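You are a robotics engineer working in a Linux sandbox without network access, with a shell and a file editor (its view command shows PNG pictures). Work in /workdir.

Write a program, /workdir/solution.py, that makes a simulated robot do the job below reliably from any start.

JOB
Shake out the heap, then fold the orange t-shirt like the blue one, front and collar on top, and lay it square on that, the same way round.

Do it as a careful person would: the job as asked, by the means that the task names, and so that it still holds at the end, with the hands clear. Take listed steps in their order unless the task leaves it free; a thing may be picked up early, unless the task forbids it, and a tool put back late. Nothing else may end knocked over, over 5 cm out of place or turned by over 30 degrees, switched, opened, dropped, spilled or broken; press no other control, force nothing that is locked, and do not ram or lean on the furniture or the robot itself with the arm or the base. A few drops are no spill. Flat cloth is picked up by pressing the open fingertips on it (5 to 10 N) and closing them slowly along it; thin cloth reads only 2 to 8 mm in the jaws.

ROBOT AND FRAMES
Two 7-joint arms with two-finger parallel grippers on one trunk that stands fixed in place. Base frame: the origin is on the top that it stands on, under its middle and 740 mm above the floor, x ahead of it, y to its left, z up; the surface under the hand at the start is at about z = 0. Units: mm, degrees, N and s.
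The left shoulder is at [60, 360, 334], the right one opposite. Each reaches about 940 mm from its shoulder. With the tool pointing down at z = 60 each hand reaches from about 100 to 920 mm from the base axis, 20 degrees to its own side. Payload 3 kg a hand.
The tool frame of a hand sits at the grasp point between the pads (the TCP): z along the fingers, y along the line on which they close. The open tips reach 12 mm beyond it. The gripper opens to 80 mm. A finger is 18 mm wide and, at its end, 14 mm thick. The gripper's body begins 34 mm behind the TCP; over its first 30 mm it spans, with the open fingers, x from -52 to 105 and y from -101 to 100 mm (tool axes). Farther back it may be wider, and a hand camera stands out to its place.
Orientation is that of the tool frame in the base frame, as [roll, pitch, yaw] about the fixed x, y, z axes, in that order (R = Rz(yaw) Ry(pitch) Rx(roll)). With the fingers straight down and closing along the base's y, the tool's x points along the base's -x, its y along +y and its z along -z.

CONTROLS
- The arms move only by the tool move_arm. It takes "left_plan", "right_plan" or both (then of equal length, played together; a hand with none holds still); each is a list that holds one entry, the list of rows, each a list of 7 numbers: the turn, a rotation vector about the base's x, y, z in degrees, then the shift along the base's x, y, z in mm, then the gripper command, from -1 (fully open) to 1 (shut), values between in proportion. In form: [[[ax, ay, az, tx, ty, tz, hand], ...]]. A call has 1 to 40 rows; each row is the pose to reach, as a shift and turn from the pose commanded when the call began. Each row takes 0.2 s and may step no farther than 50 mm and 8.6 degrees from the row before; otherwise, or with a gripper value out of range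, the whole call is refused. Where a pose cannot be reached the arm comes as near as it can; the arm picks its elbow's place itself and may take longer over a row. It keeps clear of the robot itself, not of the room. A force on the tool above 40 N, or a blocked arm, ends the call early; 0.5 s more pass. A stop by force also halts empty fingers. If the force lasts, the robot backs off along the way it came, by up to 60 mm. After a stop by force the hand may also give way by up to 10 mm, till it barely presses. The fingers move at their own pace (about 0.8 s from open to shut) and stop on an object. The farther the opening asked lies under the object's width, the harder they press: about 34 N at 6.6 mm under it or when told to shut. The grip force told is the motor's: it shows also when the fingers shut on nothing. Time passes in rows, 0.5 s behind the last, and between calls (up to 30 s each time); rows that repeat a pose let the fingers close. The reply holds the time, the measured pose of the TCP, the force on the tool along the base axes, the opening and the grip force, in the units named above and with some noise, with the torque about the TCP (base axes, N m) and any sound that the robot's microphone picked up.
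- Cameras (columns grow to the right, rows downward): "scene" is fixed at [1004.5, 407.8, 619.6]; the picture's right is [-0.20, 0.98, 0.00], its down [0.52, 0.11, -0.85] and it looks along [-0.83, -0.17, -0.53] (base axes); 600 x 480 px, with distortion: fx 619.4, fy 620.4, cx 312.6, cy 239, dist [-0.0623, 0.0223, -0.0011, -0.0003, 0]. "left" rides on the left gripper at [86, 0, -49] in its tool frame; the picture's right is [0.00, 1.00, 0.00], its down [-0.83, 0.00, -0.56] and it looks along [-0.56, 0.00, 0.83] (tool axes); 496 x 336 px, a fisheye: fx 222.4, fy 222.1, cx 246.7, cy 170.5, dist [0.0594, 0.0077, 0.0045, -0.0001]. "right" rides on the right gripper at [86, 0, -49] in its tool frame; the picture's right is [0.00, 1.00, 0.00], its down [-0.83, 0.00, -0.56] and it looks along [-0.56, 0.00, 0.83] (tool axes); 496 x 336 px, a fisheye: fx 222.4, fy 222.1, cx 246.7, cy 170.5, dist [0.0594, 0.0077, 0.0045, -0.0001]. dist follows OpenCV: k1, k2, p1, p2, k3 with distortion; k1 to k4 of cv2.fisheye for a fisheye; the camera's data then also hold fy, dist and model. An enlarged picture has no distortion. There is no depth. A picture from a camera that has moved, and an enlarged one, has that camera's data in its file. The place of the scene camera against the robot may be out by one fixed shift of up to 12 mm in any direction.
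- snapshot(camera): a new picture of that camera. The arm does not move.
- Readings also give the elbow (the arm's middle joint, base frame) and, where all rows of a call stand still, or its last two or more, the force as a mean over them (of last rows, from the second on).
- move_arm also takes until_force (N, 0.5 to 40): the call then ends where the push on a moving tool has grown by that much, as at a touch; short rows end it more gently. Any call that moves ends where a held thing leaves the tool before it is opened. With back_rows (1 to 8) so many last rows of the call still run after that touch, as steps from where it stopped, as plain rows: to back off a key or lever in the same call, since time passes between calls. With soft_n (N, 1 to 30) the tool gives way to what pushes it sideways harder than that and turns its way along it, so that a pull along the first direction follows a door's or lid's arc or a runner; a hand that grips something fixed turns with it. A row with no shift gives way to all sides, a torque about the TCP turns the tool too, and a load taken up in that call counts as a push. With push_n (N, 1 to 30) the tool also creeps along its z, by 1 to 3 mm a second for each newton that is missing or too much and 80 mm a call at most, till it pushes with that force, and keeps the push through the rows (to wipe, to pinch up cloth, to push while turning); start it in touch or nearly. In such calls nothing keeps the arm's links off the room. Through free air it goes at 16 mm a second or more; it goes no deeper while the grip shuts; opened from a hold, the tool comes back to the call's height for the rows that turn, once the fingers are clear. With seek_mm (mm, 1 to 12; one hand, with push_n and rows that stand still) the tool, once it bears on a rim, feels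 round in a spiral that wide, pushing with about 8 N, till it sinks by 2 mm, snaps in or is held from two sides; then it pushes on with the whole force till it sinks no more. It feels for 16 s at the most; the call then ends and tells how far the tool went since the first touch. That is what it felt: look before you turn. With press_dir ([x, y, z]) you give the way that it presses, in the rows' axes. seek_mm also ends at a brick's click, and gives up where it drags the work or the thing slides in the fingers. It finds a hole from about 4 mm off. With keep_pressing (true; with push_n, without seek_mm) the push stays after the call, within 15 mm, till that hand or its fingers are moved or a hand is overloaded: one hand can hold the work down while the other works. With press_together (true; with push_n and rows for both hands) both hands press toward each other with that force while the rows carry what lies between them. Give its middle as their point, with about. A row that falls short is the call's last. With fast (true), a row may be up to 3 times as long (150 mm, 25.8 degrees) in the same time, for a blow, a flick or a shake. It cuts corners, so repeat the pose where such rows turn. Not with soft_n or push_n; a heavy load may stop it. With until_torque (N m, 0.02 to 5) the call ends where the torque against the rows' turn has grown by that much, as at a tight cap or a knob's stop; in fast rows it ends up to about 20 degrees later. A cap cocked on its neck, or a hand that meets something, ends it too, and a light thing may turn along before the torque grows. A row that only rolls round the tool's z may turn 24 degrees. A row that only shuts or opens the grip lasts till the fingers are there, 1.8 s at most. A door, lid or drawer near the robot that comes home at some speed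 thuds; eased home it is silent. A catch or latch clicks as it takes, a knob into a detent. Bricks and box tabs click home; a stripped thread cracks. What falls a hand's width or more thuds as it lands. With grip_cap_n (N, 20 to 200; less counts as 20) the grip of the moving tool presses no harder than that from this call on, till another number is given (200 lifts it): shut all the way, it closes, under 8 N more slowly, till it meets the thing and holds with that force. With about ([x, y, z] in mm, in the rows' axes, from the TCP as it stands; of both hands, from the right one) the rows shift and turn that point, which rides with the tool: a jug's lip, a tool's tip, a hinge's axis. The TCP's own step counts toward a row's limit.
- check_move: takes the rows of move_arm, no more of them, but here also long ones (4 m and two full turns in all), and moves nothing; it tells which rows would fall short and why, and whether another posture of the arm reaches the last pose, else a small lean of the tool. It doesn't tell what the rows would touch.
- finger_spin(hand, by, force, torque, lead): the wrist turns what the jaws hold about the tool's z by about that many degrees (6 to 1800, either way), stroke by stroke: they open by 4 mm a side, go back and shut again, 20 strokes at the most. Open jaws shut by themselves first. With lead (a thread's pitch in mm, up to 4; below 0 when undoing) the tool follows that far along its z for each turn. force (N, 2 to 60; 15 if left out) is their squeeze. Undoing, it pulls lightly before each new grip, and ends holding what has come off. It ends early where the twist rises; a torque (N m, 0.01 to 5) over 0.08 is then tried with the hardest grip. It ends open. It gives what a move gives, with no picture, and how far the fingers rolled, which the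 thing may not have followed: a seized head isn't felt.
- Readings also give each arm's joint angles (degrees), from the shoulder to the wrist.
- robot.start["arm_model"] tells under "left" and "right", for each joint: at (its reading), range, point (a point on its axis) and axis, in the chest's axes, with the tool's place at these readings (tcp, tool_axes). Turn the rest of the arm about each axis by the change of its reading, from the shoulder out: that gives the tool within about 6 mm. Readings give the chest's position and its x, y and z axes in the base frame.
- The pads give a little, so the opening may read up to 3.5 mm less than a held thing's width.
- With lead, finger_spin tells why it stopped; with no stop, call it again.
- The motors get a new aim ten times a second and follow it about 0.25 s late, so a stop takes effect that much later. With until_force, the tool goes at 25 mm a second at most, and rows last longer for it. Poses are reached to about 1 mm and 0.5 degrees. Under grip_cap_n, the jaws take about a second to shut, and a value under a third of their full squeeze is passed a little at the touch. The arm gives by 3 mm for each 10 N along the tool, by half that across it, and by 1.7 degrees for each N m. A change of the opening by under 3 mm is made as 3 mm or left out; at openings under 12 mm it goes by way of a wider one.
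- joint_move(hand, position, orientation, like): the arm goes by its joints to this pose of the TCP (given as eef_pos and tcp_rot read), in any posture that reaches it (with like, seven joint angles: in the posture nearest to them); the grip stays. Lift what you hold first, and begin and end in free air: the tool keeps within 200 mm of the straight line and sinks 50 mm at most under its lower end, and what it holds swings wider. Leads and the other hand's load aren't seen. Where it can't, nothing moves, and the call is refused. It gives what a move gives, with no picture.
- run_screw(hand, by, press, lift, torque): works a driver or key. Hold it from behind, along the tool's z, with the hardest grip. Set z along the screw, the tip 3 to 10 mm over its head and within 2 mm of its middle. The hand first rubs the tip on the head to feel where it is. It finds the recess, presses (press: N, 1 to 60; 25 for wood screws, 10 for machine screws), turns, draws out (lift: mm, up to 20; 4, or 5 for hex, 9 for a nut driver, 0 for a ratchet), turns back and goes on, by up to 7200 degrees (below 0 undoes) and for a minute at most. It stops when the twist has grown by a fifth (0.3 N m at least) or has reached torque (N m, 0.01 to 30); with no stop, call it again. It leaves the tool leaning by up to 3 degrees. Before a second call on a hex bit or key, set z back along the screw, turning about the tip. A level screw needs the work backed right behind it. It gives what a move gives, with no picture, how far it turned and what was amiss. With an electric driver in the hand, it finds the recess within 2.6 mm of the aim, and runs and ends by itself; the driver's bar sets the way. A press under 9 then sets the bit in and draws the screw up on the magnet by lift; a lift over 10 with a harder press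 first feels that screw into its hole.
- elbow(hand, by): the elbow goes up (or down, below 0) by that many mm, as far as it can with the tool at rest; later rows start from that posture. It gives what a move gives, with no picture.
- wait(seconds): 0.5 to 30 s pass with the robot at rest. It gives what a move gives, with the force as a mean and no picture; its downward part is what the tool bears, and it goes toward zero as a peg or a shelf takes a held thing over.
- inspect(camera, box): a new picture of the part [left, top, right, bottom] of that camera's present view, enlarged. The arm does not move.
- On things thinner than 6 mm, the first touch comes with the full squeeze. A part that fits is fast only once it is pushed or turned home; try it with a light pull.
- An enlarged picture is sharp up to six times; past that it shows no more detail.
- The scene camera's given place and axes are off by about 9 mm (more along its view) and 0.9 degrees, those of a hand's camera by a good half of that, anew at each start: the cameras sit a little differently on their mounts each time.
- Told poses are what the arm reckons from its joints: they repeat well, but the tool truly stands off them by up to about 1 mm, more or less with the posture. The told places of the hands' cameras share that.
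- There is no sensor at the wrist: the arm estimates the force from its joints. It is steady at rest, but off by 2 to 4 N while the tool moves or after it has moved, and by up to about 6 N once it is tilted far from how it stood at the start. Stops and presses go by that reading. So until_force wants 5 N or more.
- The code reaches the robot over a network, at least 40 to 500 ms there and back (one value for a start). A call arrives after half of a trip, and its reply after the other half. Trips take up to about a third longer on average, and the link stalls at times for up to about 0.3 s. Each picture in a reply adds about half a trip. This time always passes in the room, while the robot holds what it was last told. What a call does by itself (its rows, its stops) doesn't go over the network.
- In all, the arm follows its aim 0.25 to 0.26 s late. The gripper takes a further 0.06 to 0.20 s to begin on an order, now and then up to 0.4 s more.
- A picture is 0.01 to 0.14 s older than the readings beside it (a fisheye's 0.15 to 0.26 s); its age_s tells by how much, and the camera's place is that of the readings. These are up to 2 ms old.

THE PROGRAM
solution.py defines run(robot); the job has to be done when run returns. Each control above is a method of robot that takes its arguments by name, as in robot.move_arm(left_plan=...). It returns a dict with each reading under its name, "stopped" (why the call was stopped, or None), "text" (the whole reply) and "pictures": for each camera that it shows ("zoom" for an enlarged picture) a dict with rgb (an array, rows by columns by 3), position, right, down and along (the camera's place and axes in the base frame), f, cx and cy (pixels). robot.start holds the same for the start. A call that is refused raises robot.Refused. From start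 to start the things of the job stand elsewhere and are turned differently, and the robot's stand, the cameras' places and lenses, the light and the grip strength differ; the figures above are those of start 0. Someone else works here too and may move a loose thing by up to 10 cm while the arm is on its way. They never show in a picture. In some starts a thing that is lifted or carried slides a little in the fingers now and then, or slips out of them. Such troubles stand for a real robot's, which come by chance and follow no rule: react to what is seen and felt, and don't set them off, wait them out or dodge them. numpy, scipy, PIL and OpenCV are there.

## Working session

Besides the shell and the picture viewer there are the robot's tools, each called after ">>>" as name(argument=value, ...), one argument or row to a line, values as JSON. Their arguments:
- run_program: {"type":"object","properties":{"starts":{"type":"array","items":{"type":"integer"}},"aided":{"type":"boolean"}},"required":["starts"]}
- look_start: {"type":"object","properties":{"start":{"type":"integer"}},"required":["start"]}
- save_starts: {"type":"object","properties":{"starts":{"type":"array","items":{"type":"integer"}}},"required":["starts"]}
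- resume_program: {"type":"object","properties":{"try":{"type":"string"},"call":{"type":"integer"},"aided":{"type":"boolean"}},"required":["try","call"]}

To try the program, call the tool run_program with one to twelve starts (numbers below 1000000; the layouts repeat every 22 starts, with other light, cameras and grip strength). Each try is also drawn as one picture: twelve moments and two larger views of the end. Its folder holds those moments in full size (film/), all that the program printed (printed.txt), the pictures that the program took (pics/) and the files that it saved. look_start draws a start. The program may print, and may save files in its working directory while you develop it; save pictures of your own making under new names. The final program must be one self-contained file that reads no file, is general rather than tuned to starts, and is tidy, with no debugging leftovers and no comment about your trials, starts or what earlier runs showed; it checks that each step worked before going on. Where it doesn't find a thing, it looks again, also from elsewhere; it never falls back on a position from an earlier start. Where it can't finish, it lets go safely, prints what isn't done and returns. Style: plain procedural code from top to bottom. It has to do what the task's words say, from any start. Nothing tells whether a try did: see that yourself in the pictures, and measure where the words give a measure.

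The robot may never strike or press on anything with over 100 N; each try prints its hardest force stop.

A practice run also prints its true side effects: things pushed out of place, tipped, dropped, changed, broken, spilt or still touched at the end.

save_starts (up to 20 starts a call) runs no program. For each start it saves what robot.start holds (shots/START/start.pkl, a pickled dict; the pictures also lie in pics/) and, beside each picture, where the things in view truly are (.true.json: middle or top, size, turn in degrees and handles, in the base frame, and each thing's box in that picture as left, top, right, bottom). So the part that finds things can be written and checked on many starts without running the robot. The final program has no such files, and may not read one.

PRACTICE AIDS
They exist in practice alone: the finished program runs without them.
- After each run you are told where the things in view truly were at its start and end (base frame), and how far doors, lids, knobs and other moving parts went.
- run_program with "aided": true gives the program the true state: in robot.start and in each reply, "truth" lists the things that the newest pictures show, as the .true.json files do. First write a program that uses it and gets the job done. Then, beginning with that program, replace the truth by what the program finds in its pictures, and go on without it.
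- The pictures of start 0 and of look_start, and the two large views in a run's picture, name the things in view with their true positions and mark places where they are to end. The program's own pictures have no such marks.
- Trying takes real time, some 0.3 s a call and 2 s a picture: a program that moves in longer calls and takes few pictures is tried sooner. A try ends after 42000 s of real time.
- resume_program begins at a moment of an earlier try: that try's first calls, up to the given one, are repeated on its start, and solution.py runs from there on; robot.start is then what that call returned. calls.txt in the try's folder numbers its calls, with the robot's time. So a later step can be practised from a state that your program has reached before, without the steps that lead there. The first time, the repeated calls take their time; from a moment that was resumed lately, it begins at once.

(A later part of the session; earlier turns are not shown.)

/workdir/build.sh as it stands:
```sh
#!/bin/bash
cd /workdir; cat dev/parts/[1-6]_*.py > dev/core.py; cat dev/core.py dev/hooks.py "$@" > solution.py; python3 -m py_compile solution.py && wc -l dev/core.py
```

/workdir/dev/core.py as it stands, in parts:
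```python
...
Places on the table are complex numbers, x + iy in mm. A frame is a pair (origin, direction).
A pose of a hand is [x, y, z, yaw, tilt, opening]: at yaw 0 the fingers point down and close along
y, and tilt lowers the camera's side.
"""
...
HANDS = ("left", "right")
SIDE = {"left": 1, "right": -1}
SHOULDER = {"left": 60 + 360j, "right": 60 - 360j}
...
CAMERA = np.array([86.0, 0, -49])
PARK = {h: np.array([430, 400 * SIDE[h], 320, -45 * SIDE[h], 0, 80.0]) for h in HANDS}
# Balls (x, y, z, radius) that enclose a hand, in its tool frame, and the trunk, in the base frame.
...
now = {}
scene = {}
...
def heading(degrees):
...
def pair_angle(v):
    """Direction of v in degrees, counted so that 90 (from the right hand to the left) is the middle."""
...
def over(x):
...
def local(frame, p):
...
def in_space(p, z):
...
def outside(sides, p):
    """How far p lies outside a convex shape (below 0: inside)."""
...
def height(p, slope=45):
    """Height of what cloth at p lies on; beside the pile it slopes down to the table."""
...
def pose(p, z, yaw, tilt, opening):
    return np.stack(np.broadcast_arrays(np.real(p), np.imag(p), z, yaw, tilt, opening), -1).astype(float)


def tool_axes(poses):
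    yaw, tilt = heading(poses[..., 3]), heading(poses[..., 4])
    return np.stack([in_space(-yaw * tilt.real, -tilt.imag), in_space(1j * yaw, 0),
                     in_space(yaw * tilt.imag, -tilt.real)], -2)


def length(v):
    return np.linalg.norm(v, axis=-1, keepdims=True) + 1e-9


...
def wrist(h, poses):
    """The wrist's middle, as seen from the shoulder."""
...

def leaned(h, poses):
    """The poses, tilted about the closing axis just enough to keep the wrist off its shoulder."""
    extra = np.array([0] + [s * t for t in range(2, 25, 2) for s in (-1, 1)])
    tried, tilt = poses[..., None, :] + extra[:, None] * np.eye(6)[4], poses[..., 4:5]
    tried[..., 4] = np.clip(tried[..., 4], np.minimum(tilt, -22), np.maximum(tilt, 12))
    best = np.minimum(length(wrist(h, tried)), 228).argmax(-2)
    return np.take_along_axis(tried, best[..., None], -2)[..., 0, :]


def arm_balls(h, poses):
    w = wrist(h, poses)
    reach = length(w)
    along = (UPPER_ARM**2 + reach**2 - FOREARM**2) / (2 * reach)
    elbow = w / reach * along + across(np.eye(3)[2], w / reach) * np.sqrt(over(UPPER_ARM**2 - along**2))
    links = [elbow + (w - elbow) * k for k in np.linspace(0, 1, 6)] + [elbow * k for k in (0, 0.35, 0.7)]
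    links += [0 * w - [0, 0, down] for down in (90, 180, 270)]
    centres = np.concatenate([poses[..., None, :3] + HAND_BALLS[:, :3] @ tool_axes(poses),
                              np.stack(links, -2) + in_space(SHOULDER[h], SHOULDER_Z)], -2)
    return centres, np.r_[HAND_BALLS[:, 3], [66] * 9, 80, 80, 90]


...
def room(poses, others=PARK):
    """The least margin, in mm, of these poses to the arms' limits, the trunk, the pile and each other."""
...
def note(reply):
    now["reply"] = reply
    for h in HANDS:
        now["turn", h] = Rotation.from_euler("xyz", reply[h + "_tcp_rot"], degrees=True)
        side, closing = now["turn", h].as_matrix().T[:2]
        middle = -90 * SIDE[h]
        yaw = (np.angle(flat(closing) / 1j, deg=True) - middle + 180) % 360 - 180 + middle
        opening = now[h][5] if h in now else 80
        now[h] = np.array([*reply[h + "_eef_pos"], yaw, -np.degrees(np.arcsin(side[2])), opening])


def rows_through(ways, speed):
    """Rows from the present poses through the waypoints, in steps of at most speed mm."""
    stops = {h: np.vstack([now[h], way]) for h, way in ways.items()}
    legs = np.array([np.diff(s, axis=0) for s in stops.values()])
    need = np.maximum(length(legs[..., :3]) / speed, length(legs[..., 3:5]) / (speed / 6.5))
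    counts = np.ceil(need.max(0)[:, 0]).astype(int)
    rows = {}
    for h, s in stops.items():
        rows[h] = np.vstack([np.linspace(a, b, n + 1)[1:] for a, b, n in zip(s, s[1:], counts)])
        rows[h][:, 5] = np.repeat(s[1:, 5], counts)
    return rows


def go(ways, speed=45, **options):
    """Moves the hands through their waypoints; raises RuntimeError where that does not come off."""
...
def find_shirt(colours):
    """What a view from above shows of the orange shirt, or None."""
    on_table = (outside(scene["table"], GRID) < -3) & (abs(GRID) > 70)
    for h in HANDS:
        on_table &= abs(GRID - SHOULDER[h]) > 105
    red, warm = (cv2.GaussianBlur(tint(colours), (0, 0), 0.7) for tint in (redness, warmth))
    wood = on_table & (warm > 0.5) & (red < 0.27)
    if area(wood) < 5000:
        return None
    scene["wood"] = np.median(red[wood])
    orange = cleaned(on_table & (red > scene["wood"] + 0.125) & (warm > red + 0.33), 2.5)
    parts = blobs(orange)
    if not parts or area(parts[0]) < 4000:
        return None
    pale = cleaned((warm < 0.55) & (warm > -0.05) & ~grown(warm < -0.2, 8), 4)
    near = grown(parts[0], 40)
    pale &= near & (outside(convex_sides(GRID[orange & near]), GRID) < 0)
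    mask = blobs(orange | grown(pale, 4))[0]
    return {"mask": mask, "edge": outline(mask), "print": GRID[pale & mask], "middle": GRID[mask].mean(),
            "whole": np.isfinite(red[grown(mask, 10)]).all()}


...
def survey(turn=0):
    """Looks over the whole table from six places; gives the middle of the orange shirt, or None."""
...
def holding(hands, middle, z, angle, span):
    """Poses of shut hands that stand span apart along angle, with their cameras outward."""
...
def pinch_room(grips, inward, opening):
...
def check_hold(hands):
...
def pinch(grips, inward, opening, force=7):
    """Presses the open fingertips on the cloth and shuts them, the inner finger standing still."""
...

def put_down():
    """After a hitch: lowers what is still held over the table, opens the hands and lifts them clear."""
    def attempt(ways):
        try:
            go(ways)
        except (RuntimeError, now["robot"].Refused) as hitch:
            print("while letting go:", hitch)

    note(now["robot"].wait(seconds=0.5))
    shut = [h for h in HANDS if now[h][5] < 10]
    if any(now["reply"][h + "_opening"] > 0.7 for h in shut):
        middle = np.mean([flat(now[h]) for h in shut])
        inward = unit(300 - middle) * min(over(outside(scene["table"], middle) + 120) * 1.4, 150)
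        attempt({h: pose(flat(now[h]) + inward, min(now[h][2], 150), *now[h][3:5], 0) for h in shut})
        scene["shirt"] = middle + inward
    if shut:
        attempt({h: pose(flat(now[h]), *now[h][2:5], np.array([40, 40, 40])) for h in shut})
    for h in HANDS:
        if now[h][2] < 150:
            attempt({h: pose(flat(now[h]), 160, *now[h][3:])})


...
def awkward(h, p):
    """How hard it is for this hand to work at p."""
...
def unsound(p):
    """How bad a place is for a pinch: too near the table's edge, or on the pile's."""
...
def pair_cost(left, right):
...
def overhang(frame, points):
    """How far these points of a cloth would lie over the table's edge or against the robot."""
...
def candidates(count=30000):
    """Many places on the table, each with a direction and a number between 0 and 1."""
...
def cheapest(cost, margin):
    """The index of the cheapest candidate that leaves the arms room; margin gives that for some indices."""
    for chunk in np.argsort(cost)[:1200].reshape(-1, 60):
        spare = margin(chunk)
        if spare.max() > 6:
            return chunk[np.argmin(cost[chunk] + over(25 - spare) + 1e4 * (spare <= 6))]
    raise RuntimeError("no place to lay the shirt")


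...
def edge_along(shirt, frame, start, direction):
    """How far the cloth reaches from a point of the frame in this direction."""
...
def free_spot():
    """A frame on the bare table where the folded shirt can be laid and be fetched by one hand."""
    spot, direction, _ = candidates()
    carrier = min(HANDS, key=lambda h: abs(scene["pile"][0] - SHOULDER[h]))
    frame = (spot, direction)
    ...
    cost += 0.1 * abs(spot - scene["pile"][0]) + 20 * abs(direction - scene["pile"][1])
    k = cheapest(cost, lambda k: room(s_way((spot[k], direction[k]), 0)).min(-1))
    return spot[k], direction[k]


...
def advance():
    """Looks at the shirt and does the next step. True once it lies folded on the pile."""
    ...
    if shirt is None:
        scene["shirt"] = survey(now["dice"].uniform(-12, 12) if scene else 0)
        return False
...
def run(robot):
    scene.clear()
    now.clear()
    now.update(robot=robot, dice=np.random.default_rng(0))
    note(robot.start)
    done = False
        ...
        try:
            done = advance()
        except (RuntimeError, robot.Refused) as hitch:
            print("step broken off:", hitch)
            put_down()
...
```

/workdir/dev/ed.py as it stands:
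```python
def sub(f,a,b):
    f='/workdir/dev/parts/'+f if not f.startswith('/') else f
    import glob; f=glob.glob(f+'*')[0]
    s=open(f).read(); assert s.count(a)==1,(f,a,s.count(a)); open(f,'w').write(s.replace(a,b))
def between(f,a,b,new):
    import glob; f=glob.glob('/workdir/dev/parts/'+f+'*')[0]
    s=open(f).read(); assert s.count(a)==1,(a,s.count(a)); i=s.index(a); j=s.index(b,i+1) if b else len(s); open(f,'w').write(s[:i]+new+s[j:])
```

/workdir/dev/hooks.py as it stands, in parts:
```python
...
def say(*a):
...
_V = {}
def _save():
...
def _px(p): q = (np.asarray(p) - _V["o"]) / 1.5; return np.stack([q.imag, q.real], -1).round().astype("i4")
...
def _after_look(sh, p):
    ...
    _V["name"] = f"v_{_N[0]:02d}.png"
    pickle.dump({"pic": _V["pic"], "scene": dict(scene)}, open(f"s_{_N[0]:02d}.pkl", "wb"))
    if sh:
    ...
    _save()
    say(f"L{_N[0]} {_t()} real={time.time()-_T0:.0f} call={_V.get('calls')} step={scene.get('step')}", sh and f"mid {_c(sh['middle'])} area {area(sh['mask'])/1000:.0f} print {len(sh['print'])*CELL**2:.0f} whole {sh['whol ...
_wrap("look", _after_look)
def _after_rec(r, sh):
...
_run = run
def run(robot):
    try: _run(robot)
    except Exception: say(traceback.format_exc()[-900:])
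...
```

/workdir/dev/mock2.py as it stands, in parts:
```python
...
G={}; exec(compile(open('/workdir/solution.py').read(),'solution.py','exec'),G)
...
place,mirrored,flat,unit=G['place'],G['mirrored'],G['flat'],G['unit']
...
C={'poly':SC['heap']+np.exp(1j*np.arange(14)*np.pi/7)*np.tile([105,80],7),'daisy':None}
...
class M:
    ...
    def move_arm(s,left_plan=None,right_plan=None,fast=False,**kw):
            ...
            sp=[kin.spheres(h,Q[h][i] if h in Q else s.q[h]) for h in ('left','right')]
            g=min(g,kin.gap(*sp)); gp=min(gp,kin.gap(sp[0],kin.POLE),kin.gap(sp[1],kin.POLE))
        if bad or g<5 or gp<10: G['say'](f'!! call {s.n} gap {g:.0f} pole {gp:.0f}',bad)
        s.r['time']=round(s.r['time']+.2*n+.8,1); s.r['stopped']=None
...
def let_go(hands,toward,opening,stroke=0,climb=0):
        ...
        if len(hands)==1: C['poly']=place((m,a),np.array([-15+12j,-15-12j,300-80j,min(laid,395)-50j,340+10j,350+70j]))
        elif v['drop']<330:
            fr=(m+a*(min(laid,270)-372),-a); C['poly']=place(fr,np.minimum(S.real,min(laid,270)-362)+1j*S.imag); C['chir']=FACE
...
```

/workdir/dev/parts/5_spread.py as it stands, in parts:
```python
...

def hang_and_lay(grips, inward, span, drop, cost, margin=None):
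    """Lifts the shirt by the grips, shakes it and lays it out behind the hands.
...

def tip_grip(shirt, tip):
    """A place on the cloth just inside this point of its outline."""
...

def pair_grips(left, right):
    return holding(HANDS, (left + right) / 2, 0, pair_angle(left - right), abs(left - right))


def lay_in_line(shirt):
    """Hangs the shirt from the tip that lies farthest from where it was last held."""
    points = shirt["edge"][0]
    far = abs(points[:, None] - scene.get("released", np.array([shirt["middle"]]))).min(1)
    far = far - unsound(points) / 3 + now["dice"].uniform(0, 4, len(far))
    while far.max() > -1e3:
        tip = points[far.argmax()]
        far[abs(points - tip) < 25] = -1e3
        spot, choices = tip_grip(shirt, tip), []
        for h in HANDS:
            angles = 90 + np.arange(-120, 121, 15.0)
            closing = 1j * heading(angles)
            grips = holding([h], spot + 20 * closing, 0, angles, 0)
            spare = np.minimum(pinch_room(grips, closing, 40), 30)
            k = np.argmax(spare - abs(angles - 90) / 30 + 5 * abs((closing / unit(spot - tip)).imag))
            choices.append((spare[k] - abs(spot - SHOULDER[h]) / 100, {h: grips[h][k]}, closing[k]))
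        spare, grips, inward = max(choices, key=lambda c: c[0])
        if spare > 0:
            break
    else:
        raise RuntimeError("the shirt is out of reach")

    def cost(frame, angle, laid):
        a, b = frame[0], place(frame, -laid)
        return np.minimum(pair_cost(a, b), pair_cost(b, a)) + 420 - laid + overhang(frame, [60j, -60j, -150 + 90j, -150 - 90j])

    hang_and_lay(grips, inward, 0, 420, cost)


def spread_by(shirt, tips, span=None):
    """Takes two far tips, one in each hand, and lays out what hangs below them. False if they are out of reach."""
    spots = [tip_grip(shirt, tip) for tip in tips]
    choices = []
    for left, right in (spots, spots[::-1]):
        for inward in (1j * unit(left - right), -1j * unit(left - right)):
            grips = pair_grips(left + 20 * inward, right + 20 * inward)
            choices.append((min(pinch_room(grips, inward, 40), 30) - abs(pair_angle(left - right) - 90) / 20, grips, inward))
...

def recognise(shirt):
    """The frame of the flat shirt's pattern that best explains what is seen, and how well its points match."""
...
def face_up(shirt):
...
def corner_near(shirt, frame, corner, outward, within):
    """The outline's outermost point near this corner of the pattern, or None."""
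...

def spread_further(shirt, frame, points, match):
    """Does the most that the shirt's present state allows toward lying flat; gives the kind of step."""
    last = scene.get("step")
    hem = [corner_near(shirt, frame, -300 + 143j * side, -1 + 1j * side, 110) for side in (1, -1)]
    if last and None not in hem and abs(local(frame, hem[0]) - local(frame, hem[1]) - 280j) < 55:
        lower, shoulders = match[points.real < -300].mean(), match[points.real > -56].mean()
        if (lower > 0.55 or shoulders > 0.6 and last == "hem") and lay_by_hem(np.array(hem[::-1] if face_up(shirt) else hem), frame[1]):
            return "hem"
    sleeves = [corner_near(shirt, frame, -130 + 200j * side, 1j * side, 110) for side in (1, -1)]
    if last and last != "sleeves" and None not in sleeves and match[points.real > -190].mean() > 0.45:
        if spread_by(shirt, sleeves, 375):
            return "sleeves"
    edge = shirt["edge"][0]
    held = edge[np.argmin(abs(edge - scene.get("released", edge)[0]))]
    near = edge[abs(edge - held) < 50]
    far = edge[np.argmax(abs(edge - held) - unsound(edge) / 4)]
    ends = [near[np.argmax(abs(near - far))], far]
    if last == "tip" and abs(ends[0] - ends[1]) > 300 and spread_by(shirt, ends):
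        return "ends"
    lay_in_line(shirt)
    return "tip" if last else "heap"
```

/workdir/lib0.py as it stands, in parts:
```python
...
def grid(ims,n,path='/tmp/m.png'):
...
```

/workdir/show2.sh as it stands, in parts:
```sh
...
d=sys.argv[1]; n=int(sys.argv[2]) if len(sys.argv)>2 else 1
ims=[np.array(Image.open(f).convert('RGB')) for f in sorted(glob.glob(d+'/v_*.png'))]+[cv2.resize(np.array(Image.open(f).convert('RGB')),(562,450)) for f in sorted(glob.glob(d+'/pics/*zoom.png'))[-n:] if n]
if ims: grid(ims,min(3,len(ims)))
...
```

```bash
cd /workdir; cat > /tmp/e.py <<'P'
import sys; sys.path.insert(0,'/workdir/dev')
from ed import *
sub('1','''A pose of a hand is [x, y, z, yaw, tilt, opening]: at yaw 0 the fingers point down and close along
y, and tilt lowers the camera's side.''','''A pose of a hand is [x, y, z, yaw, tilt, opening, roll]: at yaw 0 the fingers point down and close
along y, tilt lowers the camera's side and roll leans the fingers along the line on which they close.''')
sub('1','0, 80.0])','0, 80.0, 0])')
sub('2','z, yaw, tilt, opening), -1)','z, yaw, tilt, opening, 0), -1)')
between('2','def tool_axes','def length','''def tool_axes(poses):
    yaw, tilt, roll = heading(poses[..., 3]), heading(poses[..., 4]), heading(poses[..., 6:])
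    axes = (in_space(yaw * tilt.imag, -tilt.real) + 1j * in_space(1j * yaw, 0)) / roll
    return np.stack([in_space(-yaw * tilt.real, -tilt.imag), axes.imag, axes.real], -2)


''')
between('2','def leaned','def arm_balls','''def leaned(h, poses):
    """The poses, leaning just enough to keep the wrist off its shoulder; near the table they only tilt."""
    lean = np.arange(0, 61, 3) * (unit(SHOULDER[h] - flat(poses)) / heading(poses[..., 3]))[..., None]
    tried, tilt, free = np.repeat(poses[..., None, :], 21, -2), poses[..., 4:5], over(poses[..., 2:3] - 75) / 3.3
    tried[..., 4] = np.clip(tilt + lean.real, np.minimum(tilt, -22 - free), np.maximum(tilt, 12 + free))
    tried[..., 6] = np.clip(poses[..., 6:] + lean.imag, -free, free)
    best = np.minimum(length(wrist(h, tried)), 228).argmax(-2)
    return np.take_along_axis(tried, best[..., None], -2)[..., 0, :]


''')
sub('2','''        side, closing = now["turn", h].as_matrix().T[:2]
        middle = -90 * SIDE[h]
        yaw = (np.angle(flat(closing) / 1j, deg=True) - middle + 180) % 360 - 180 + middle
        opening = now[h][5] if h in now else 80
        now[h] = np.array([*reply[h + "_eef_pos"], yaw, -np.degrees(np.arcsin(side[2])), opening])''','''        side, closing, fingers = now["turn", h].as_matrix().T
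        middle = -90 * SIDE[h]
        yaw = (np.angle(-flat(side), deg=True) - middle + 180) % 360 - 180 + middle
        tilt, roll = np.degrees([-np.arcsin(side[2]), np.arctan2(closing[2], -fingers[2])])
        now[h] = np.array([*reply[h + "_eef_pos"], yaw, tilt, now[h][5] if h in now else 80, roll])''')
sub('2','length(legs[..., 3:5]) / (speed / 6.5))','length(legs[..., [3, 4, 6]]) / (speed / 6.5))')
sub('4','160, *now[h][3:])','160, *now[h][3:6])')
sub('4','''    """The index of the cheapest candidate that leaves the arms room; margin gives that for some indices."""''','''    """The index of the cheapest candidate that leaves the arms room (margin gives that), or None."""''')
sub('4','''    raise RuntimeError("no place to lay the shirt")
''','''    return None
''')
between('5','def hang_and_lay','def tip_grip','''def hang_and_lay(grips, inward, span, drop, cost):
    """Lifts the shirt by the grips, shakes it and lays it out behind the hands. False if there is no room.

    cost rates a lay by the frame of the cloth's free end (pointing away from the hands), the hands'
    places and the length laid flat.
    """
    hands = list(grips)
    end, away, dice = candidates()
    angle = pair_angle(away * np.where(dice < 0.5, 1j, -1j)) if span else np.full(len(end), 90.0)
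    laid = drop * np.minimum(0.55 + 2 * dice % 1 * 0.8, 1)
    free_end = end + away * laid
    ends = {h: flat(p) for h, p in holding(hands, end, 0, angle, span).items()}
    costs = cost((free_end, away), ends, laid) + 5 * over(abs(angle - 90) - 70)
    costs += sum(awkward(h, p) + over(outside(scene["table"], p) + 10) for h, p in ends.items())
    costs += 2 * over(outside(scene["table"], free_end) + 60)

    first = np.mean([flat(grip) for grip in grips.values()])
    first_angle = grips[hands[0]][3] + 90 + 90 * SIDE[hands[0]]
    first_span = abs(flat(grips[hands[0]]) - flat(grips[hands[-1]]))
    top = drop + 115
    share = np.r_[0.05, 0.3, 0.55, 0.8, [1] * 14]
    back = np.r_[[-35] * 11, np.linspace(-10, drop - 60, 6), drop]
    z = np.r_[130, np.linspace(270, top, 4), top - 45, top + 45, top - 45, top + 45, top,
              drop + 70, np.linspace(drop - 20, 50, 6), 22]
    on_pile = np.r_[[0] * 10, 1, np.linspace(1, 0.3, 6), 0]
    lift, shake, lay = slice(5), slice(5, 10), slice(10, None)

    def way(k):
        middle = free_end[k, None] - away[k, None] * np.minimum(back, laid[k, None])
        return holding(hands, first + (middle - first) * share, z + height(free_end[k, None]) * on_pile,
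                       first_angle + (angle[k, None] - first_angle) * share, first_span + (span - first_span) * share)

    k = cheapest(costs, lambda k: room(way(k)).min(-1))
    if k is None:
        return False
    pinch(grips, inward, 40)
    for part, speed in ((lift, 90), (shake, 140), (lay, 48)):
        go({h: p[part] for h, p in way(k).items()}, speed)
        check_hold(hands)
    scene["shirt"] = (end[k] + free_end[k]) / 2
    scene["released"] = np.array([flat(now[h]) for h in hands])
    closing = 1j * heading(now[hands[0]][3])
    let_go(hands, closing * np.sign((closing / -away[k]).real), 32)
    return True


''')
between('5','def pair_grips','def recognise','''def pair_grips(left, right):
    return holding(HANDS, (left + right) / 2, 0, pair_angle(left - right), abs(left - right))


def pair_room(left, right, inward):
    """The margin for pinching these two places, less a little where the hands stand askew."""
    askew = abs(pair_angle(left - right) - 90)
    return min(pinch_room(pair_grips(left, right), inward, 40), 30) - askew / 20 - over(askew - 90)


def either_way(a, b):
    return np.minimum(pair_cost(a, b), pair_cost(b, a))


def lay_in_line(shirt):
    """Hangs the shirt from the tip that lies farthest from where it was last held."""
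    def cost(frame, ends, laid):
        return either_way(frame[0], place(frame, -laid)) + 420 - laid + overhang(frame, [60j, -60j, -150 + 90j, -150 - 90j])

    points = shirt["edge"][0]
    far = abs(points[:, None] - scene.get("released", np.array([shirt["middle"]]))).min(1)
    far = far - unsound(points) / 3 + now["dice"].uniform(0, 4 + 30 * scene["hitches"], len(far))
    while far.max() > -1e3:
        tip = points[far.argmax()]
        far[abs(points - tip) < 25] = -1e3
        spot, choices = tip_grip(shirt, tip), []
        for h in HANDS:
            angles = 90 + np.arange(-120, 121, 15.0)
            closing = 1j * heading(angles)
            grips = holding([h], spot + 20 * closing, 0, angles, 0)
            spare = np.minimum(pinch_room(grips, closing, 40), 30)
            k = np.argmax(spare - abs(angles - 90) / 30 + 5 * abs((closing / unit(spot - tip)).imag))
            choices.append((spare[k] - abs(spot - SHOULDER[h]) / 100, {h: grips[h][k]}, closing[k]))
        spare, grips, inward = max(choices, key=lambda c: c[0])
        if spare > 0 and hang_and_lay(grips, inward, 0, 420, cost):
            return
    raise RuntimeError("the shirt is out of reach")


def spread_by(shirt, tips, span=None):
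    """Takes two far tips, one in each hand, and lays out what hangs below them. False if that cannot be done."""
    def cost(frame, ends, laid):
        hem = either_way(place(frame, -35 + 128j), place(frame, -35 - 128j))
        return hem + 290 - laid + overhang(frame, [143j, -143j, -200 + 150j, -200 - 150j])

    spots = [tip_grip(shirt, tip) for tip in tips]
    choices = [(left + 20 * inward, right + 20 * inward, inward) for left, right in (spots, spots[::-1])
               for inward in (1j * unit(left - right), -1j * unit(left - right))]
    left, right, inward = max(choices, key=lambda c: pair_room(*c))
    span = span or min(abs(left - right) + 12, 395)
    return pair_room(left, right, inward) > 0 and hang_and_lay(pair_grips(left, right), inward, span, 290, cost)


def fold_cost(frame, ends, laid):
    """How well a shirt that lies face down in this frame can have its sleeves folded and be lifted."""
    cost = 2 * pair_cost(place(frame, -38 + 72j), place(frame, -38 - 72j)) + 0.3 * (360 - laid)
    for side in (1j, -1j):
        for p in (place(frame, -100 + 150 * side), place(frame, -100 + 185 * side)):
            cost += unsound(p) + np.minimum(awkward("left", p), awkward("right", p))
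        cost += 0.3 * unsound(place(frame, -100 + 58 * side))
        cost += 0.5 * sum(height(place(frame, t + 80 * side)) for t in (-30, -100, -170))
    cost += 1e3 * (((ends["left"] - ends["right"]) / frame[1]).imag < 0)
    return cost + 10 * over(215 - laid) + overhang(frame, [-58 + 151j, -58 - 151j, -132 + 200j, -132 - 200j, 52j, -52j])


def side_cost(frame, ends, laid):
    """How well a shirt that lies in this frame can be taken by one of its sides."""
    sides = [either_way(place(frame, 20 - laid + 125 * side), place(frame, 260 - laid + 145 * side)) for side in (1j, -1j)]
    return np.minimum(*sides) + 4 * over(330 - laid) + overhang(frame, [-58 + 151j, -58 - 151j, 0, -200 + 140j, -200 - 140j])


def lay_by_hem(corners, toward_neck, cost):
    """Lays the shirt out by its hem corners, the first in the left hand. False if that cannot be done."""
    along = unit(corners[0] - corners[1])
    inward = 1j * along * np.sign((toward_neck / (1j * along)).real)
    left, right = corners + 36 * inward + 16 * along * np.array([-1, 1])
    span = np.clip(abs(left - right) + 6, 250, 262)
    return pair_room(left, right, inward) > 0 and hang_and_lay(pair_grips(left, right), inward, span, 360, cost)


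def lay_by_side(shirt, corners, toward_neck):
    """Turns the shirt by one of its sides, so that the left hand can take the first of its hem corners."""
    choices = []
    for k, corner in enumerate(corners):
        side = (corner, 1j * unit(corner - corners[1 - k]))
        side = (corner, side[1] * np.sign((toward_neck / side[1]).real))
        outward = unit(corner - corners[1 - k])
        for up in (260, 230, 200):
            start = place(side, up) - 80 * outward
            edge = start + outward * edge_along(shirt, (start, outward), 0, 1)
            if -40 < ((edge - corner) / outward).real < 90:
                spots = [place(side, 18) - 36 * outward, edge - 36 * outward]
                inward = -1j * unit(spots[0] - spots[1]) * np.sign((outward / (1j * (spots[0] - spots[1]))).real)
                for h, (left, right) in zip(HANDS, (spots, spots[::-1])):
                    spare = pair_room(left, right, inward)
                    choices.append((pair_cost(left, right) - up / 2 + 1e3 * (spare < 0), k, h, left, right, inward))
    if not choices or min(c[0] for c in choices) > 500:
        return False
    _, k, h, left, right, inward = min(choices, key=lambda c: c[0])

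    def cost(frame, ends, laid):
        hem = [ends[h], ends[h] + 250 * frame[1]][::1 - 2 * k]
        return pair_cost(*hem) + 4 * over(320 - laid) + overhang(frame, [130j, -130j, -200 + 160j, -200 - 160j])

    return hang_and_lay(pair_grips(left, right), inward, abs(left - right) + 6, 350, cost)


''')
between('5','def spread_further','# ----' if False else None,'''def spread_further(shirt, frame, points, match):
    """Does the most that the shirt's present state allows toward lying flat; gives the kind of step."""
    last = scene.get("step") if scene["hitches"] < 2 else None
    hem = [corner_near(shirt, frame, -300 + 143j * side, -1 + 1j * side, 110) for side in (1, -1)]
    if last and None not in hem and abs(local(frame, hem[0]) - local(frame, hem[1]) - 280j) < 55:
        hem = np.array(hem[::-1] if face_up(shirt) else hem)
        if match[points.real < -300].mean() > 0.55 or match[points.real > -56].mean() > 0.6 and last == "hem":
            if lay_by_hem(hem, frame[1], fold_cost):
                return "hem"
            if lay_by_side(shirt, hem, frame[1]):
                return "side"
            if lay_by_hem(hem[::-1], frame[1], side_cost):
                return "hem"
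    sleeves = [corner_near(shirt, frame, -130 + 200j * side, 1j * side, 110) for side in (1, -1)]
    if last and last != "sleeves" and None not in sleeves and match[points.real > -190].mean() > 0.45:
        if spread_by(shirt, sleeves, 375):
            return "sleeves"
    edge = shirt["edge"][0]
    held = edge[np.argmin(abs(edge - scene.get("released", edge)[0]))]
    near = edge[abs(edge - held) < 50]
    far = edge[np.argmax(abs(edge - held) - unsound(edge) / 4)]
    ends = [near[np.argmax(abs(near - far))], far]
    if last == "tip" and abs(ends[0] - ends[1]) > 300 and spread_by(shirt, ends):
        return "ends"
    lay_in_line(shirt)
    return "tip" if "step" in scene else "heap"


''')
sub('6','''    return spot[k], direction[k]
''','''    if k is None:
        raise RuntimeError("no room to fold the shirt")
    return spot[k], direction[k]
''')
sub('6','survey(now["dice"].uniform(-12, 12) if scene else 0)','survey(now["dice"].uniform(-12, 12) if "camera_error" in scene else 0)')
sub('6','''    scene.clear()
    now.clear()
''','''    scene.clear()
    now.clear()
    scene["hitches"] = 0
''')
sub('6','''            done = advance()
''','''            done = advance()
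            scene["hitches"] = 0
''')
sub('6','''            put_down()
''','''            scene["hitches"] += 1
            put_down()
''')
sub('/workdir/dev/mock2.py',"""        elif v['drop']<330:""","""        elif v['drop']==350:
            u=caller.f_back.f_locals; ph=flat(now[u['h']]); d=unit(2*m-2*ph); org=ph-18*d-36*a+143*a+372*d; fr=(org,d)
            C['poly']=place(fr,S.real+1j*np.clip(S.imag,-176,176)); C['fr']=fr
            heldside=np.sign((-a/d).imag)   # +1: held corner is on the frame's left
            if (heldside>0)!=(u['k']==0): C['daisy']=place(fr,-145)
        elif v['drop']<330:""")
P
python3 /tmp/e.py; ./build.sh; for a in "0 0" "3 1"; do timeout 500 python3 dev/mock2.py $a 2>&1 | cut -c1-190 | head -60; done
```

```text
1122 dev/core.py
survey t=9 (394.31658348457347+243.5668103448276j) ('(534,-1)@-134', 41, [646.0, 257.0, 257.0, 525.0], [[5.2, -1.2, 9.9, -0.4, -0.2, -0.3], [3.6, -1.3, -7.2, -0.0, 0.3, 0.4]])
   pile (534,-0)@-134
L1 t=13 real=4 call=None step=None mid (396,242) area 26 print 0 whole True
   fit (305,384)@163 all 0.14 hem 0.00 top 0.25 shoulders 0.18
   pinch t=21 l[355, 330, 17, -90, 0] op 4
   release t=31 l[345, -69, 22, -90, 0] op 4
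L2 t=35 real=5 call=None step=heap mid (408,136) area 35 print 0 whole True
   fit (460,-108)@-98 all 0.20 hem 0.36 top 0.03 shoulders 0.00
   pinch t=42 l[470, 288, 17, -105, 0] op 4
   release t=51 l[411, -125, 22, -90, 0] op 4
L3 t=55 real=5 call=None step=tip mid (470,83) area 35 print 0 whole True
   fit (528,-161)@-96 all 0.19 hem 0.34 top 0.03 shoulders 0.00
   pinch t=63 l[568, 225, 17, -111, 0] op 4 r[428, -133, 17, 69, 0] op 4
   release t=71 l[528, 213, 22, -89, 0] op 4 r[538, -182, 22, 91, 0] op 4
L4 t=75 real=6 call=None step=ends mid (414,13) area 90 print 0 whole True
   fit (634,18)@1 all 0.71 hem 1.00 top 0.48 shoulders 0.00
   pinch t=83 l[295, 136, 17, -89, 0] op 4 r[300, -115, 17, 91, 0] op 4
   release t=91 l[213, 90, 22, -72, 0] op 4 r[292, -154, 22, 108, 0] op 4
L5 t=95 real=7 call=None step=hem mid (352,1) area 83 print 0 whole True
   fit (494,47)@18 all 0.56 hem 0.00 top 0.77 shoulders 1.00
   pinch t=102 l[350, 160, 17, -162, 0] op 4
   release t=104 l[376, 65, 30, -162, 0] op 4
   pinch t=114 r[444, -129, 17, 18, 0] op 4
   release t=116 r[410, -36, 46, 18, 0] op 4
L6 t=120 real=8 call=None step=sleeves in mid (346,-1) area 53 print 0 whole True
   widths [[88, 86, 86], [88, 90, 90]] (494,47)@17
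   pinch t=128 l[437, 104, 17, -73, 10] op 4 r[480, -33, 58, 107, 10] op 4
   pile (535,-1)@-134
   release t=137 l[446, 11, 81, -44, 10] op 4 r[550, -89, 81, 136, 10] op 4
L7 t=142 real=8 call=None step=folded mid (536,1) area 32 print 5975 whole True
   folded ('(-1,1)@-1', 2) size 197 174
The orange t-shirt lies folded on the blue one.
end t=142 real=8

survey t=9 (181.8733318505338+153.87789145907473j) ('(393,16)@-119', 41, [449.0, 257.0, 257.0, 431.0], [[7.4, 1.0, -2.3, 0.0, -0.2, 0.1], [1.3, 5.5, -8.1, -0.2, -0.6, -0.8]])
   pile (393,16)@-120
L1 t=13 real=5 call=None step=None mid (190,154) area 26 print 0 whole True
   fit (97,296)@164 all 0.14 hem 0.00 top 0.25 shoulders 0.18
   pinch t=21 l[151, 72, 17, -105, 0] op 4
   release t=30 l[304, -219, 22, -90, 0] op 4
L2 t=35 real=5 call=None step=heap mid (330,-6) area 35 print 0 whole True
   fit (424,-237)@-87 all 0.20 hem 0.35 top 0.03 shoulders 0.00
   pinch t=44 l[362, 153, 21, -90, 0] op 4
   release t=53 l[328, -189, 22, -90, 0] op 4
L3 t=57 real=6 call=None step=tip mid (335,26) area 35 print 0 whole True
   fit (451,-196)@-82 all 0.20 hem 0.36 top 0.03 shoulders 0.00
   pinch t=65 l[354, 192, 17, -96, 0] op 4 r[311, -188, 17, 84, 0] op 4
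   release t=73 l[433, 229, 22, -74, 0] op 4 r[539, -151, 22, 106, 0] op 4
L4 t=77 real=7 call=None step=ends mid (363,12) area 85 print 5956 whole True
   fit (582,67)@16 all 0.60 hem 1.00 top 0.28 shoulders 0.00
   pinch t=86 l[504, -57, 17, -162, 0] op 4 r[274, -131, 17, 18, 0] op 4
   release t=95 l[382, 268, 22, -70, 0] op 4 r[468, 35, 63, 110, 0] op 4
L5 t=99 real=7 call=None step=side mid (300,136) area 97 print 6062 whole True
   fit (242,330)@111 all 0.71 hem 1.00 top 0.47 shoulders 0.70
   pinch t=108 l[480, 56, 58, -160, 0] op 4 r[242, -29, 17, 20, 0] op 4
   release t=116 l[204, 110, 22, -77, -3] op 4 r[261, -143, 22, 103, 0] op 4
L6 t=120 real=8 call=None step=hem mid (312,1) area 71 print 0 whole True
   fit (437,31)@13 all 0.49 hem 0.00 top 0.77 shoulders 1.00
   pinch t=129 l[304, 157, 17, -167, 0] op 4
   release t=131 l[323, 56, 71, -167, 0] op 4
   pinch t=141 r[373, -141, 17, 13, 0] op 4
   release t=143 r[345, -38, 71, 13, 0] op 4
L7 t=147 real=9 call=None step=sleeves in mid (311,1) area 43 print 0 whole True
   widths [[87, 89, 90], [86, 89, 88]] (437,29)@13
   pinch t=154 l[384, 91, 58, -77, 10] op 4 r[416, -49, 58, 103, 10] op 4
   pile (393,16)@-120
   release t=164 l[304, 6, 81, -30, 10] op 4 r[429, -66, 81, 150, 10] op 4
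!! call 69 gap 44 pole -19 
L8 t=169 real=10 call=None step=folded mid (394,18) area 32 print 5950 whole True
   folded ('(-1,0)@-0', 1) size 198 174
The orange t-shirt lies folded on the blue one.
end t=169 real=10
```

```bash
cd /workdir; cat > mockall.sh <<'E'
#!/bin/bash
cd /workdir
for f in ${FACES:-0 1}; do for l in ${@:-0 1 2 3 5 6 7 9 10 12 14 19}; do echo "$l $f"; done; done | xargs -P2 -L1 sh -c 'timeout 500 python3 dev/mock2.py $0 $1 > /tmp/mock_$0_$1.txt 2>&1'
for f in ${FACES:-0 1}; do for l in ${@:-0 1 2 3 5 6 7 9 10 12 14 19}; do echo "== $l $f: $(grep -o 'step=[a-z]*' /tmp/mock_${l}_$f.txt | cut -c6- | tr '\n' ' ') $(grep ^end /tmp/mock_${l}_$f.txt)"; grep -E '!!|broken|Error|Not done|letting' /tmp/mock_${l}_$f.txt | cut -c1-170 | uniq | head -4; done; done
E
chmod +x mockall.sh; ./mockall.sh
```

```text
== 0 0:  heap tip ends hem sleeves folded  end t=142 real=9
== 1 0:  heap tip ends side hem sleeves folded folded  end t=183 real=11
!! call 75 gap 261 pole -39  REACH right row 13 [ 175. -398.  260.] e=15 2 q=[ -84.  -99.   41.  174.   38.  122. -142.]
== 2 0:  heap tip ends hem sleeves folded folded  end t=159 real=10
== 3 0:  heap tip ends hem sleeves folded  end t=148 real=10
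== 5 0:  heap tip ends hem sleeves folded  end t=147 real=9
!! call 12 gap 4 pole 136 
== 6 0:  heap tip ends hem sleeves folded  end t=146 real=9
!! call 40 gap 117 pole -18 
!! call 41 gap 206 pole -4 
== 7 0:  heap tip ends hem sleeves folded  end t=145 real=8
== 9 0:  heap tip ends hem sleeves folded  end t=147 real=9
!! call 16 gap 247 pole -13 
!! call 17 gap 246 pole -18 
!! call 18 gap 156 pole -4 
!! call 20 gap 149 pole -8 
== 10 0:  heap tip ends hem sleeves folded folded  end t=160 real=9
== 12 0:  heap tip ends hem sleeves folded  end t=149 real=9
!! call 27 gap 151 pole -28 
!! call 28 gap 130 pole -28 
!! call 29 gap 127 pole -18 
!! call 57 gap 59 pole -10 
== 14 0:  heap tip ends hem sleeves folded  end t=143 real=9
!! call 16 gap 247 pole -13 
!! call 17 gap 246 pole -18 
!! call 18 gap 138 pole -4 
!! call 19 gap 129 pole 1 
== 19 0:  heap tip ends hem sleeves folded  end t=142 real=9
!! call 40 gap 51 pole -17 
!! call 41 gap 108 pole -16 
!! call 42 gap 250 pole -16 
!! call 43 gap 257 pole -16 
== 0 1:  heap tip ends side hem sleeves folded  end t=164 real=10
== 1 1:  heap tip ends hem sleeves folded folded  end t=160 real=10
!! call 66 gap 303 pole 73  REACH right row 15 [ 144. -428.  263.] e=20 2 q=[ -6. -99. -48. 174. -27. 112. -63.]
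== 2 1:  heap tip ends side hem sleeves folded folded  end t=179 real=11
== 3 1:  heap tip ends side hem sleeves folded  end t=169 real=10
!! call 69 gap 44 pole -19 
== 5 1:  heap tip ends side hem sleeves folded  end t=168 real=10
!! call 12 gap 4 pole 136 
== 6 1:  heap tip ends side hem sleeves folded  end t=165 real=10
== 7 1:  heap tip ends side hem sleeves folded  end t=169 real=10
== 9 1:  heap tip ends side hem sleeves folded  end t=168 real=10
!! call 16 gap 247 pole -13 
!! call 17 gap 246 pole -18 
!! call 18 gap 156 pole -4 
!! call 20 gap 149 pole -8 
== 10 1:  heap tip ends side hem sleeves folded folded  end t=181 real=11
== 12 1:  heap tip ends side hem sleeves folded  end t=164 real=9
!! call 27 gap 151 pole -28 
!! call 28 gap 130 pole -28 
!! call 29 gap 127 pole -18 
== 14 1:  heap tip ends side hem sleeves folded  end t=164 real=10
!! call 16 gap 247 pole -13 
!! call 17 gap 246 pole -18 
!! call 18 gap 138 pole -4 
!! call 19 gap 129 pole 1 
== 19 1:  heap tip ends side hem sleeves folded  end t=164 real=10
```

```bash
cd /workdir; python3 - <<'P'
import sys; sys.path.insert(0,'dev')
from ed import *
sub('/workdir/dev/mock2.py',"""        if bad or g<5 or gp<10: G['say'](f'!! call {s.n} gap {g:.0f} pole {gp:.0f}',bad)""","""        if bad or g<5 or gp<10: G['say'](f'!! call {s.n} gap {g:.0f} pole {gp:.0f}',bad,info)""")
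sub('/workdir/dev/mock2.py',"""            g=min(g,kin.gap(*sp)); gp""","""            for k,h in enumerate(('left','right')):
                if kin.gap(sp[k],kin.POLE)<gp: info=(h,i,np.round(Q[h][i] if h in Q else s.q[h]),sp[k][np.argmin([kin.gap(b[None],kin.POLE) for b in sp[k]])].round(),sp[k][11].round())
            g=min(g,kin.gap(*sp)); gp""")
P
for a in "9 0" "12 0" "19 0" "3 1" "1 0"; do python3 dev/mock2.py $a 2>&1 | grep '!!' | cut -c1-260; done
```

```text
!! call 16 gap 247 pole -13  ('left', 1, array([ -30.,  -45.,  119.,  150.,   85.,   39., -120.]), array([ 57.,  53., 280.,  66.]), array([178.,   7.,  39.,  12.]))
!! call 17 gap 246 pole -18  ('left', 3, array([ -24.,  -56.,  114.,  150.,   91.,   49., -121.]), array([ 50.,  54., 273.,  66.]), array([178.,   7.,  39.,  12.]))
!! call 18 gap 156 pole -4  ('right', 0, array([ 14., -32., -19., 150., -11.,  61., -42.]), array([  60., -360.,   60.,   78.]), array([ 430., -400.,  335.,   12.]))
!! call 20 gap 149 pole -8  ('left', 2, array([-48., -53.,  77., 102.,  51.,  93., -65.]), array([ 62.,  54., 561.,  66.]), array([ 354., -129.,  415.,   12.]))
!! call 21 gap 317 pole 6  ('left', 2, array([ -84.,  -58.,  114.,  150.,   92.,   51., -138.]), array([ 31.,  94., 502.,  68.]), array([423., 298.,  37.,  12.]))
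!! call 27 gap 151 pole 8  ('right', 6, array([ 36., -24.,  39., 127.,  15.,  73.,  34.]), array([ 83., -51., 618.,  66.]), array([139.,  91., 420.,  12.]))
!! call 28 gap 130 pole 9  ('right', 0, array([ 37., -22.,  39., 132.,  15.,  66.,  35.]), array([ 85., -51., 581.,  66.]), array([139.,  91., 375.,  12.]))
!! call 44 gap 284 pole -7  ('left', 11, array([-82., -62., 114., 139.,  87.,  54., -75.]), array([ 21.,  83., 481.,  68.]), array([474., 213.,  39.,  12.]))
!! call 45 gap 290 pole -3  ('left', 5, array([-60., -54., 107., 147.,  81.,  51., -59.]), array([ -7.,  87., 500.,  66.]), array([395., 129.,  78.,  12.]))
!! call 46 gap 301 pole -2  ('right', 0, array([ -7., -31.,   1., 151.,   1.,  60., -52.]), array([  60., -360.,   60.,   78.]), array([ 430., -400.,  335.,   12.]))
!! call 27 gap 151 pole -28  ('right', 6, array([  8., -40.,  58., 125.,  33.,  81.,  19.]), array([ 52., -34., 611.,  66.]), array([140.,  92., 420.,  12.]))
!! call 28 gap 130 pole -28  ('right', 0, array([  8., -39.,  61., 130.,  35.,  74.,  19.]), array([ 53., -34., 573.,  66.]), array([140.,  92., 375.,  12.]))
!! call 29 gap 127 pole -18  ('right', 0, array([ 14., -33.,  57., 131.,  29.,  71.,  23.]), array([ 61., -39., 576.,  66.]), array([140.,  92., 375.,  12.]))
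!! call 57 gap 59 pole -10  ('right', 11, array([-52., -57., 110., 141.,  92.,  47., -59.]), array([  1., -81., 445.,  66.]), array([374., -20.,  80.,  12.]))
!! call 58 gap 64 pole 0  ('right', 0, array([-45., -54., 104., 142.,  86.,  48., -53.]), array([ 35., -84., 433.,  66.]), array([357.,  -5., 115.,  12.]))
!! call 40 gap 51 pole -17  ('right', 3, array([ 113.,   69., -118.,  152.,   56.,   84.,  -99.]), array([ 16., -72., 482.,  66.]), array([ 415., -338.,  294.,   12.]))
!! call 41 gap 108 pole -16  ('right', 0, array([ 101.,   66., -121.,  146.,   52.,   86.,  -95.]), array([  2., -76., 460.,  68.]), array([ 430., -400.,  335.,   12.]))
!! call 42 gap 250 pole -16  ('right', 0, array([ 101.,   66., -121.,  146.,   52.,   86.,  -95.]), array([  2., -76., 460.,  68.]), array([ 430., -400.,  335.,   12.]))
!! call 43 gap 257 pole -16  ('right', 0, array([ 101.,   66., -121.,  146.,   52.,   86.,  -95.]), array([  2., -76., 460.,  68.]), array([ 430., -400.,  335.,   12.]))
!! call 44 gap 263 pole -16  ('right', 0, array([ 101.,   66., -121.,  146.,   52.,   86.,  -95.]), array([  2., -76., 460.,  68.]), array([ 430., -400.,  335.,   12.]))
!! call 45 gap 251 pole -16  ('right', 0, array([ 101.,   66., -121.,  146.,   52.,   86.,  -95.]), array([  2., -76., 460.,  68.]), array([ 430., -400.,  335.,   12.]))
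!! call 46 gap 207 pole -16  ('right', 0, array([ 101.,   66., -121.,  146.,   52.,   86.,  -95.]), array([  2., -76., 460.,  68.]), array([ 430., -400.,  335.,   12.]))
!! call 47 gap 213 pole -15  ('right', 0, array([ 104.,   67., -118.,  147.,   55.,   85.,  -89.]), array([ -9., -77., 458.,  68.]), array([ 438., -377.,  316.,   12.]))
!! call 69 gap 44 pole -19  ('left', 4, array([-36., -50., 111., 142.,  80.,  38., -17.]), array([ 25.,  67., 392.,  66.]), array([272., -45.,  95.,  12.]))
!! call 75 gap 261 pole -39  REACH right row 13 [ 175. -398.  260.] e=15 2 q=[ -84.  -99.   41.  174.   38.  122. -142.] ('right', 12, array([ -66.,  -99.,   39.,  174.,   42.,  119., -122.]), array([-24., -45., 347.,  66.]), array([ 214., -361.,  291.,   12.]
```

```bash
cd /workdir; python3 - <<'P'
import sys; sys.path.insert(0,'dev')
from ed import *
H='/workdir/dev/hooks.py'
sub(H,"""    _save()
    say(f"L{_N[0]}""","""    for t in _V.get("truth") or []:
        if "own_corners" in t:
            for k, q in enumerate(_px(flat(np.array(t["own_corners"] + [t["neck"]])))): cv2.putText(_V["im"], "o", (int(q[0]) - 4, int(q[1]) + 3), 0, 0.45, [(255, 0, 255), (255, 0, 255), (0, 0, 0), (0, 0, 0), (255, 255, 255)][k], 1)
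    _save()
    say(f"L{_N[0]}""")
sub(H,"""{"pic": _V["pic"], "scene": dict(scene)}""","""{"pic": _V["pic"], "scene": dict(scene), "truth": _V.get("truth")}""")
sub(H,"""def run(robot):
    try: _run(robot)""","""class _Spy:
    def __init__(s, r): s.r = r; s.start = r.start; s.Refused = r.Refused; _V["calls"] = 0
    def __getattr__(s, name):
        def f(**k):
            out = getattr(s.r, name)(**k); _V["calls"] += 1
            if name == "snapshot": _V["truth"] = out.get("truth")
            return out
        return f
def run(robot):
    try: _run(_Spy(robot))""")
P
./build.sh; python3 dev/mock2.py 0 1 | tail -4
cat > sheet.py <<'P'
# python3 sheet.py <try> [start ...] : one row per start of the v_ pictures
from lib0 import *
import glob,sys
t=sys.argv[1]; ds=sorted(glob.glob(f'runs/{t}_*'),key=lambda d:int(d.split('start')[1])%22)
if len(sys.argv)>2: ds=[d for d in ds if d.split('start')[1] in sys.argv[2:]]
rows=[[np.array(Image.open(f).convert('RGB')) for f in sorted(glob.glob(d+'/v_*.png'))] for d in ds]
S=400 if len(ds)==1 else 250 if len(ds)<5 else 160; n=4 if len(ds)==1 else 7 if len(ds)<5 else 12
ims=[]
for d,r in zip(ds,rows):
    r=[cv2.putText(cv2.resize(i,(S,S),interpolation=cv2.INTER_AREA),(d.split('start')[1]+' ' if k==0 else '')+f'L{k+1}',(3,14),0,.45,(255,255,0),1) for k,i in enumerate(r)]
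    ims+=r+[np.zeros((S,S,3),'u1')]*(-len(r)%n)
grid(ims,n)
P
cat > brief.sh <<'E'
#!/bin/bash
cd /workdir; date
for d in runs/$1_*; do s=${d##*start}; echo "== $s (L$((s%22))): $(grep -o 'step=[a-z]*' $d/log.txt | cut -c6- | tr '\n' ' ') $(grep ^end $d/log.txt)"; grep -E 'broken|Error|Not done|lies folded|letting|  folded|widths' $d/log.txt | cut -c1-150 | uniq -c | sed 's/^ *1 //' | head -${2:-8}; done
E
chmod +x brief.sh
```

```text
1122 dev/core.py
   folded ('(-1,1)@-1', 3) size 197 174
The orange t-shirt lies folded on the blue one.
end t=164 real=9
```

```bash
cd /workdir; ls runs | tail -3; ./build.sh; ls sheet.py brief.sh
```

```text
016_start186
017_start186
018_start0
1122 dev/core.py
brief.sh
sheet.py
```

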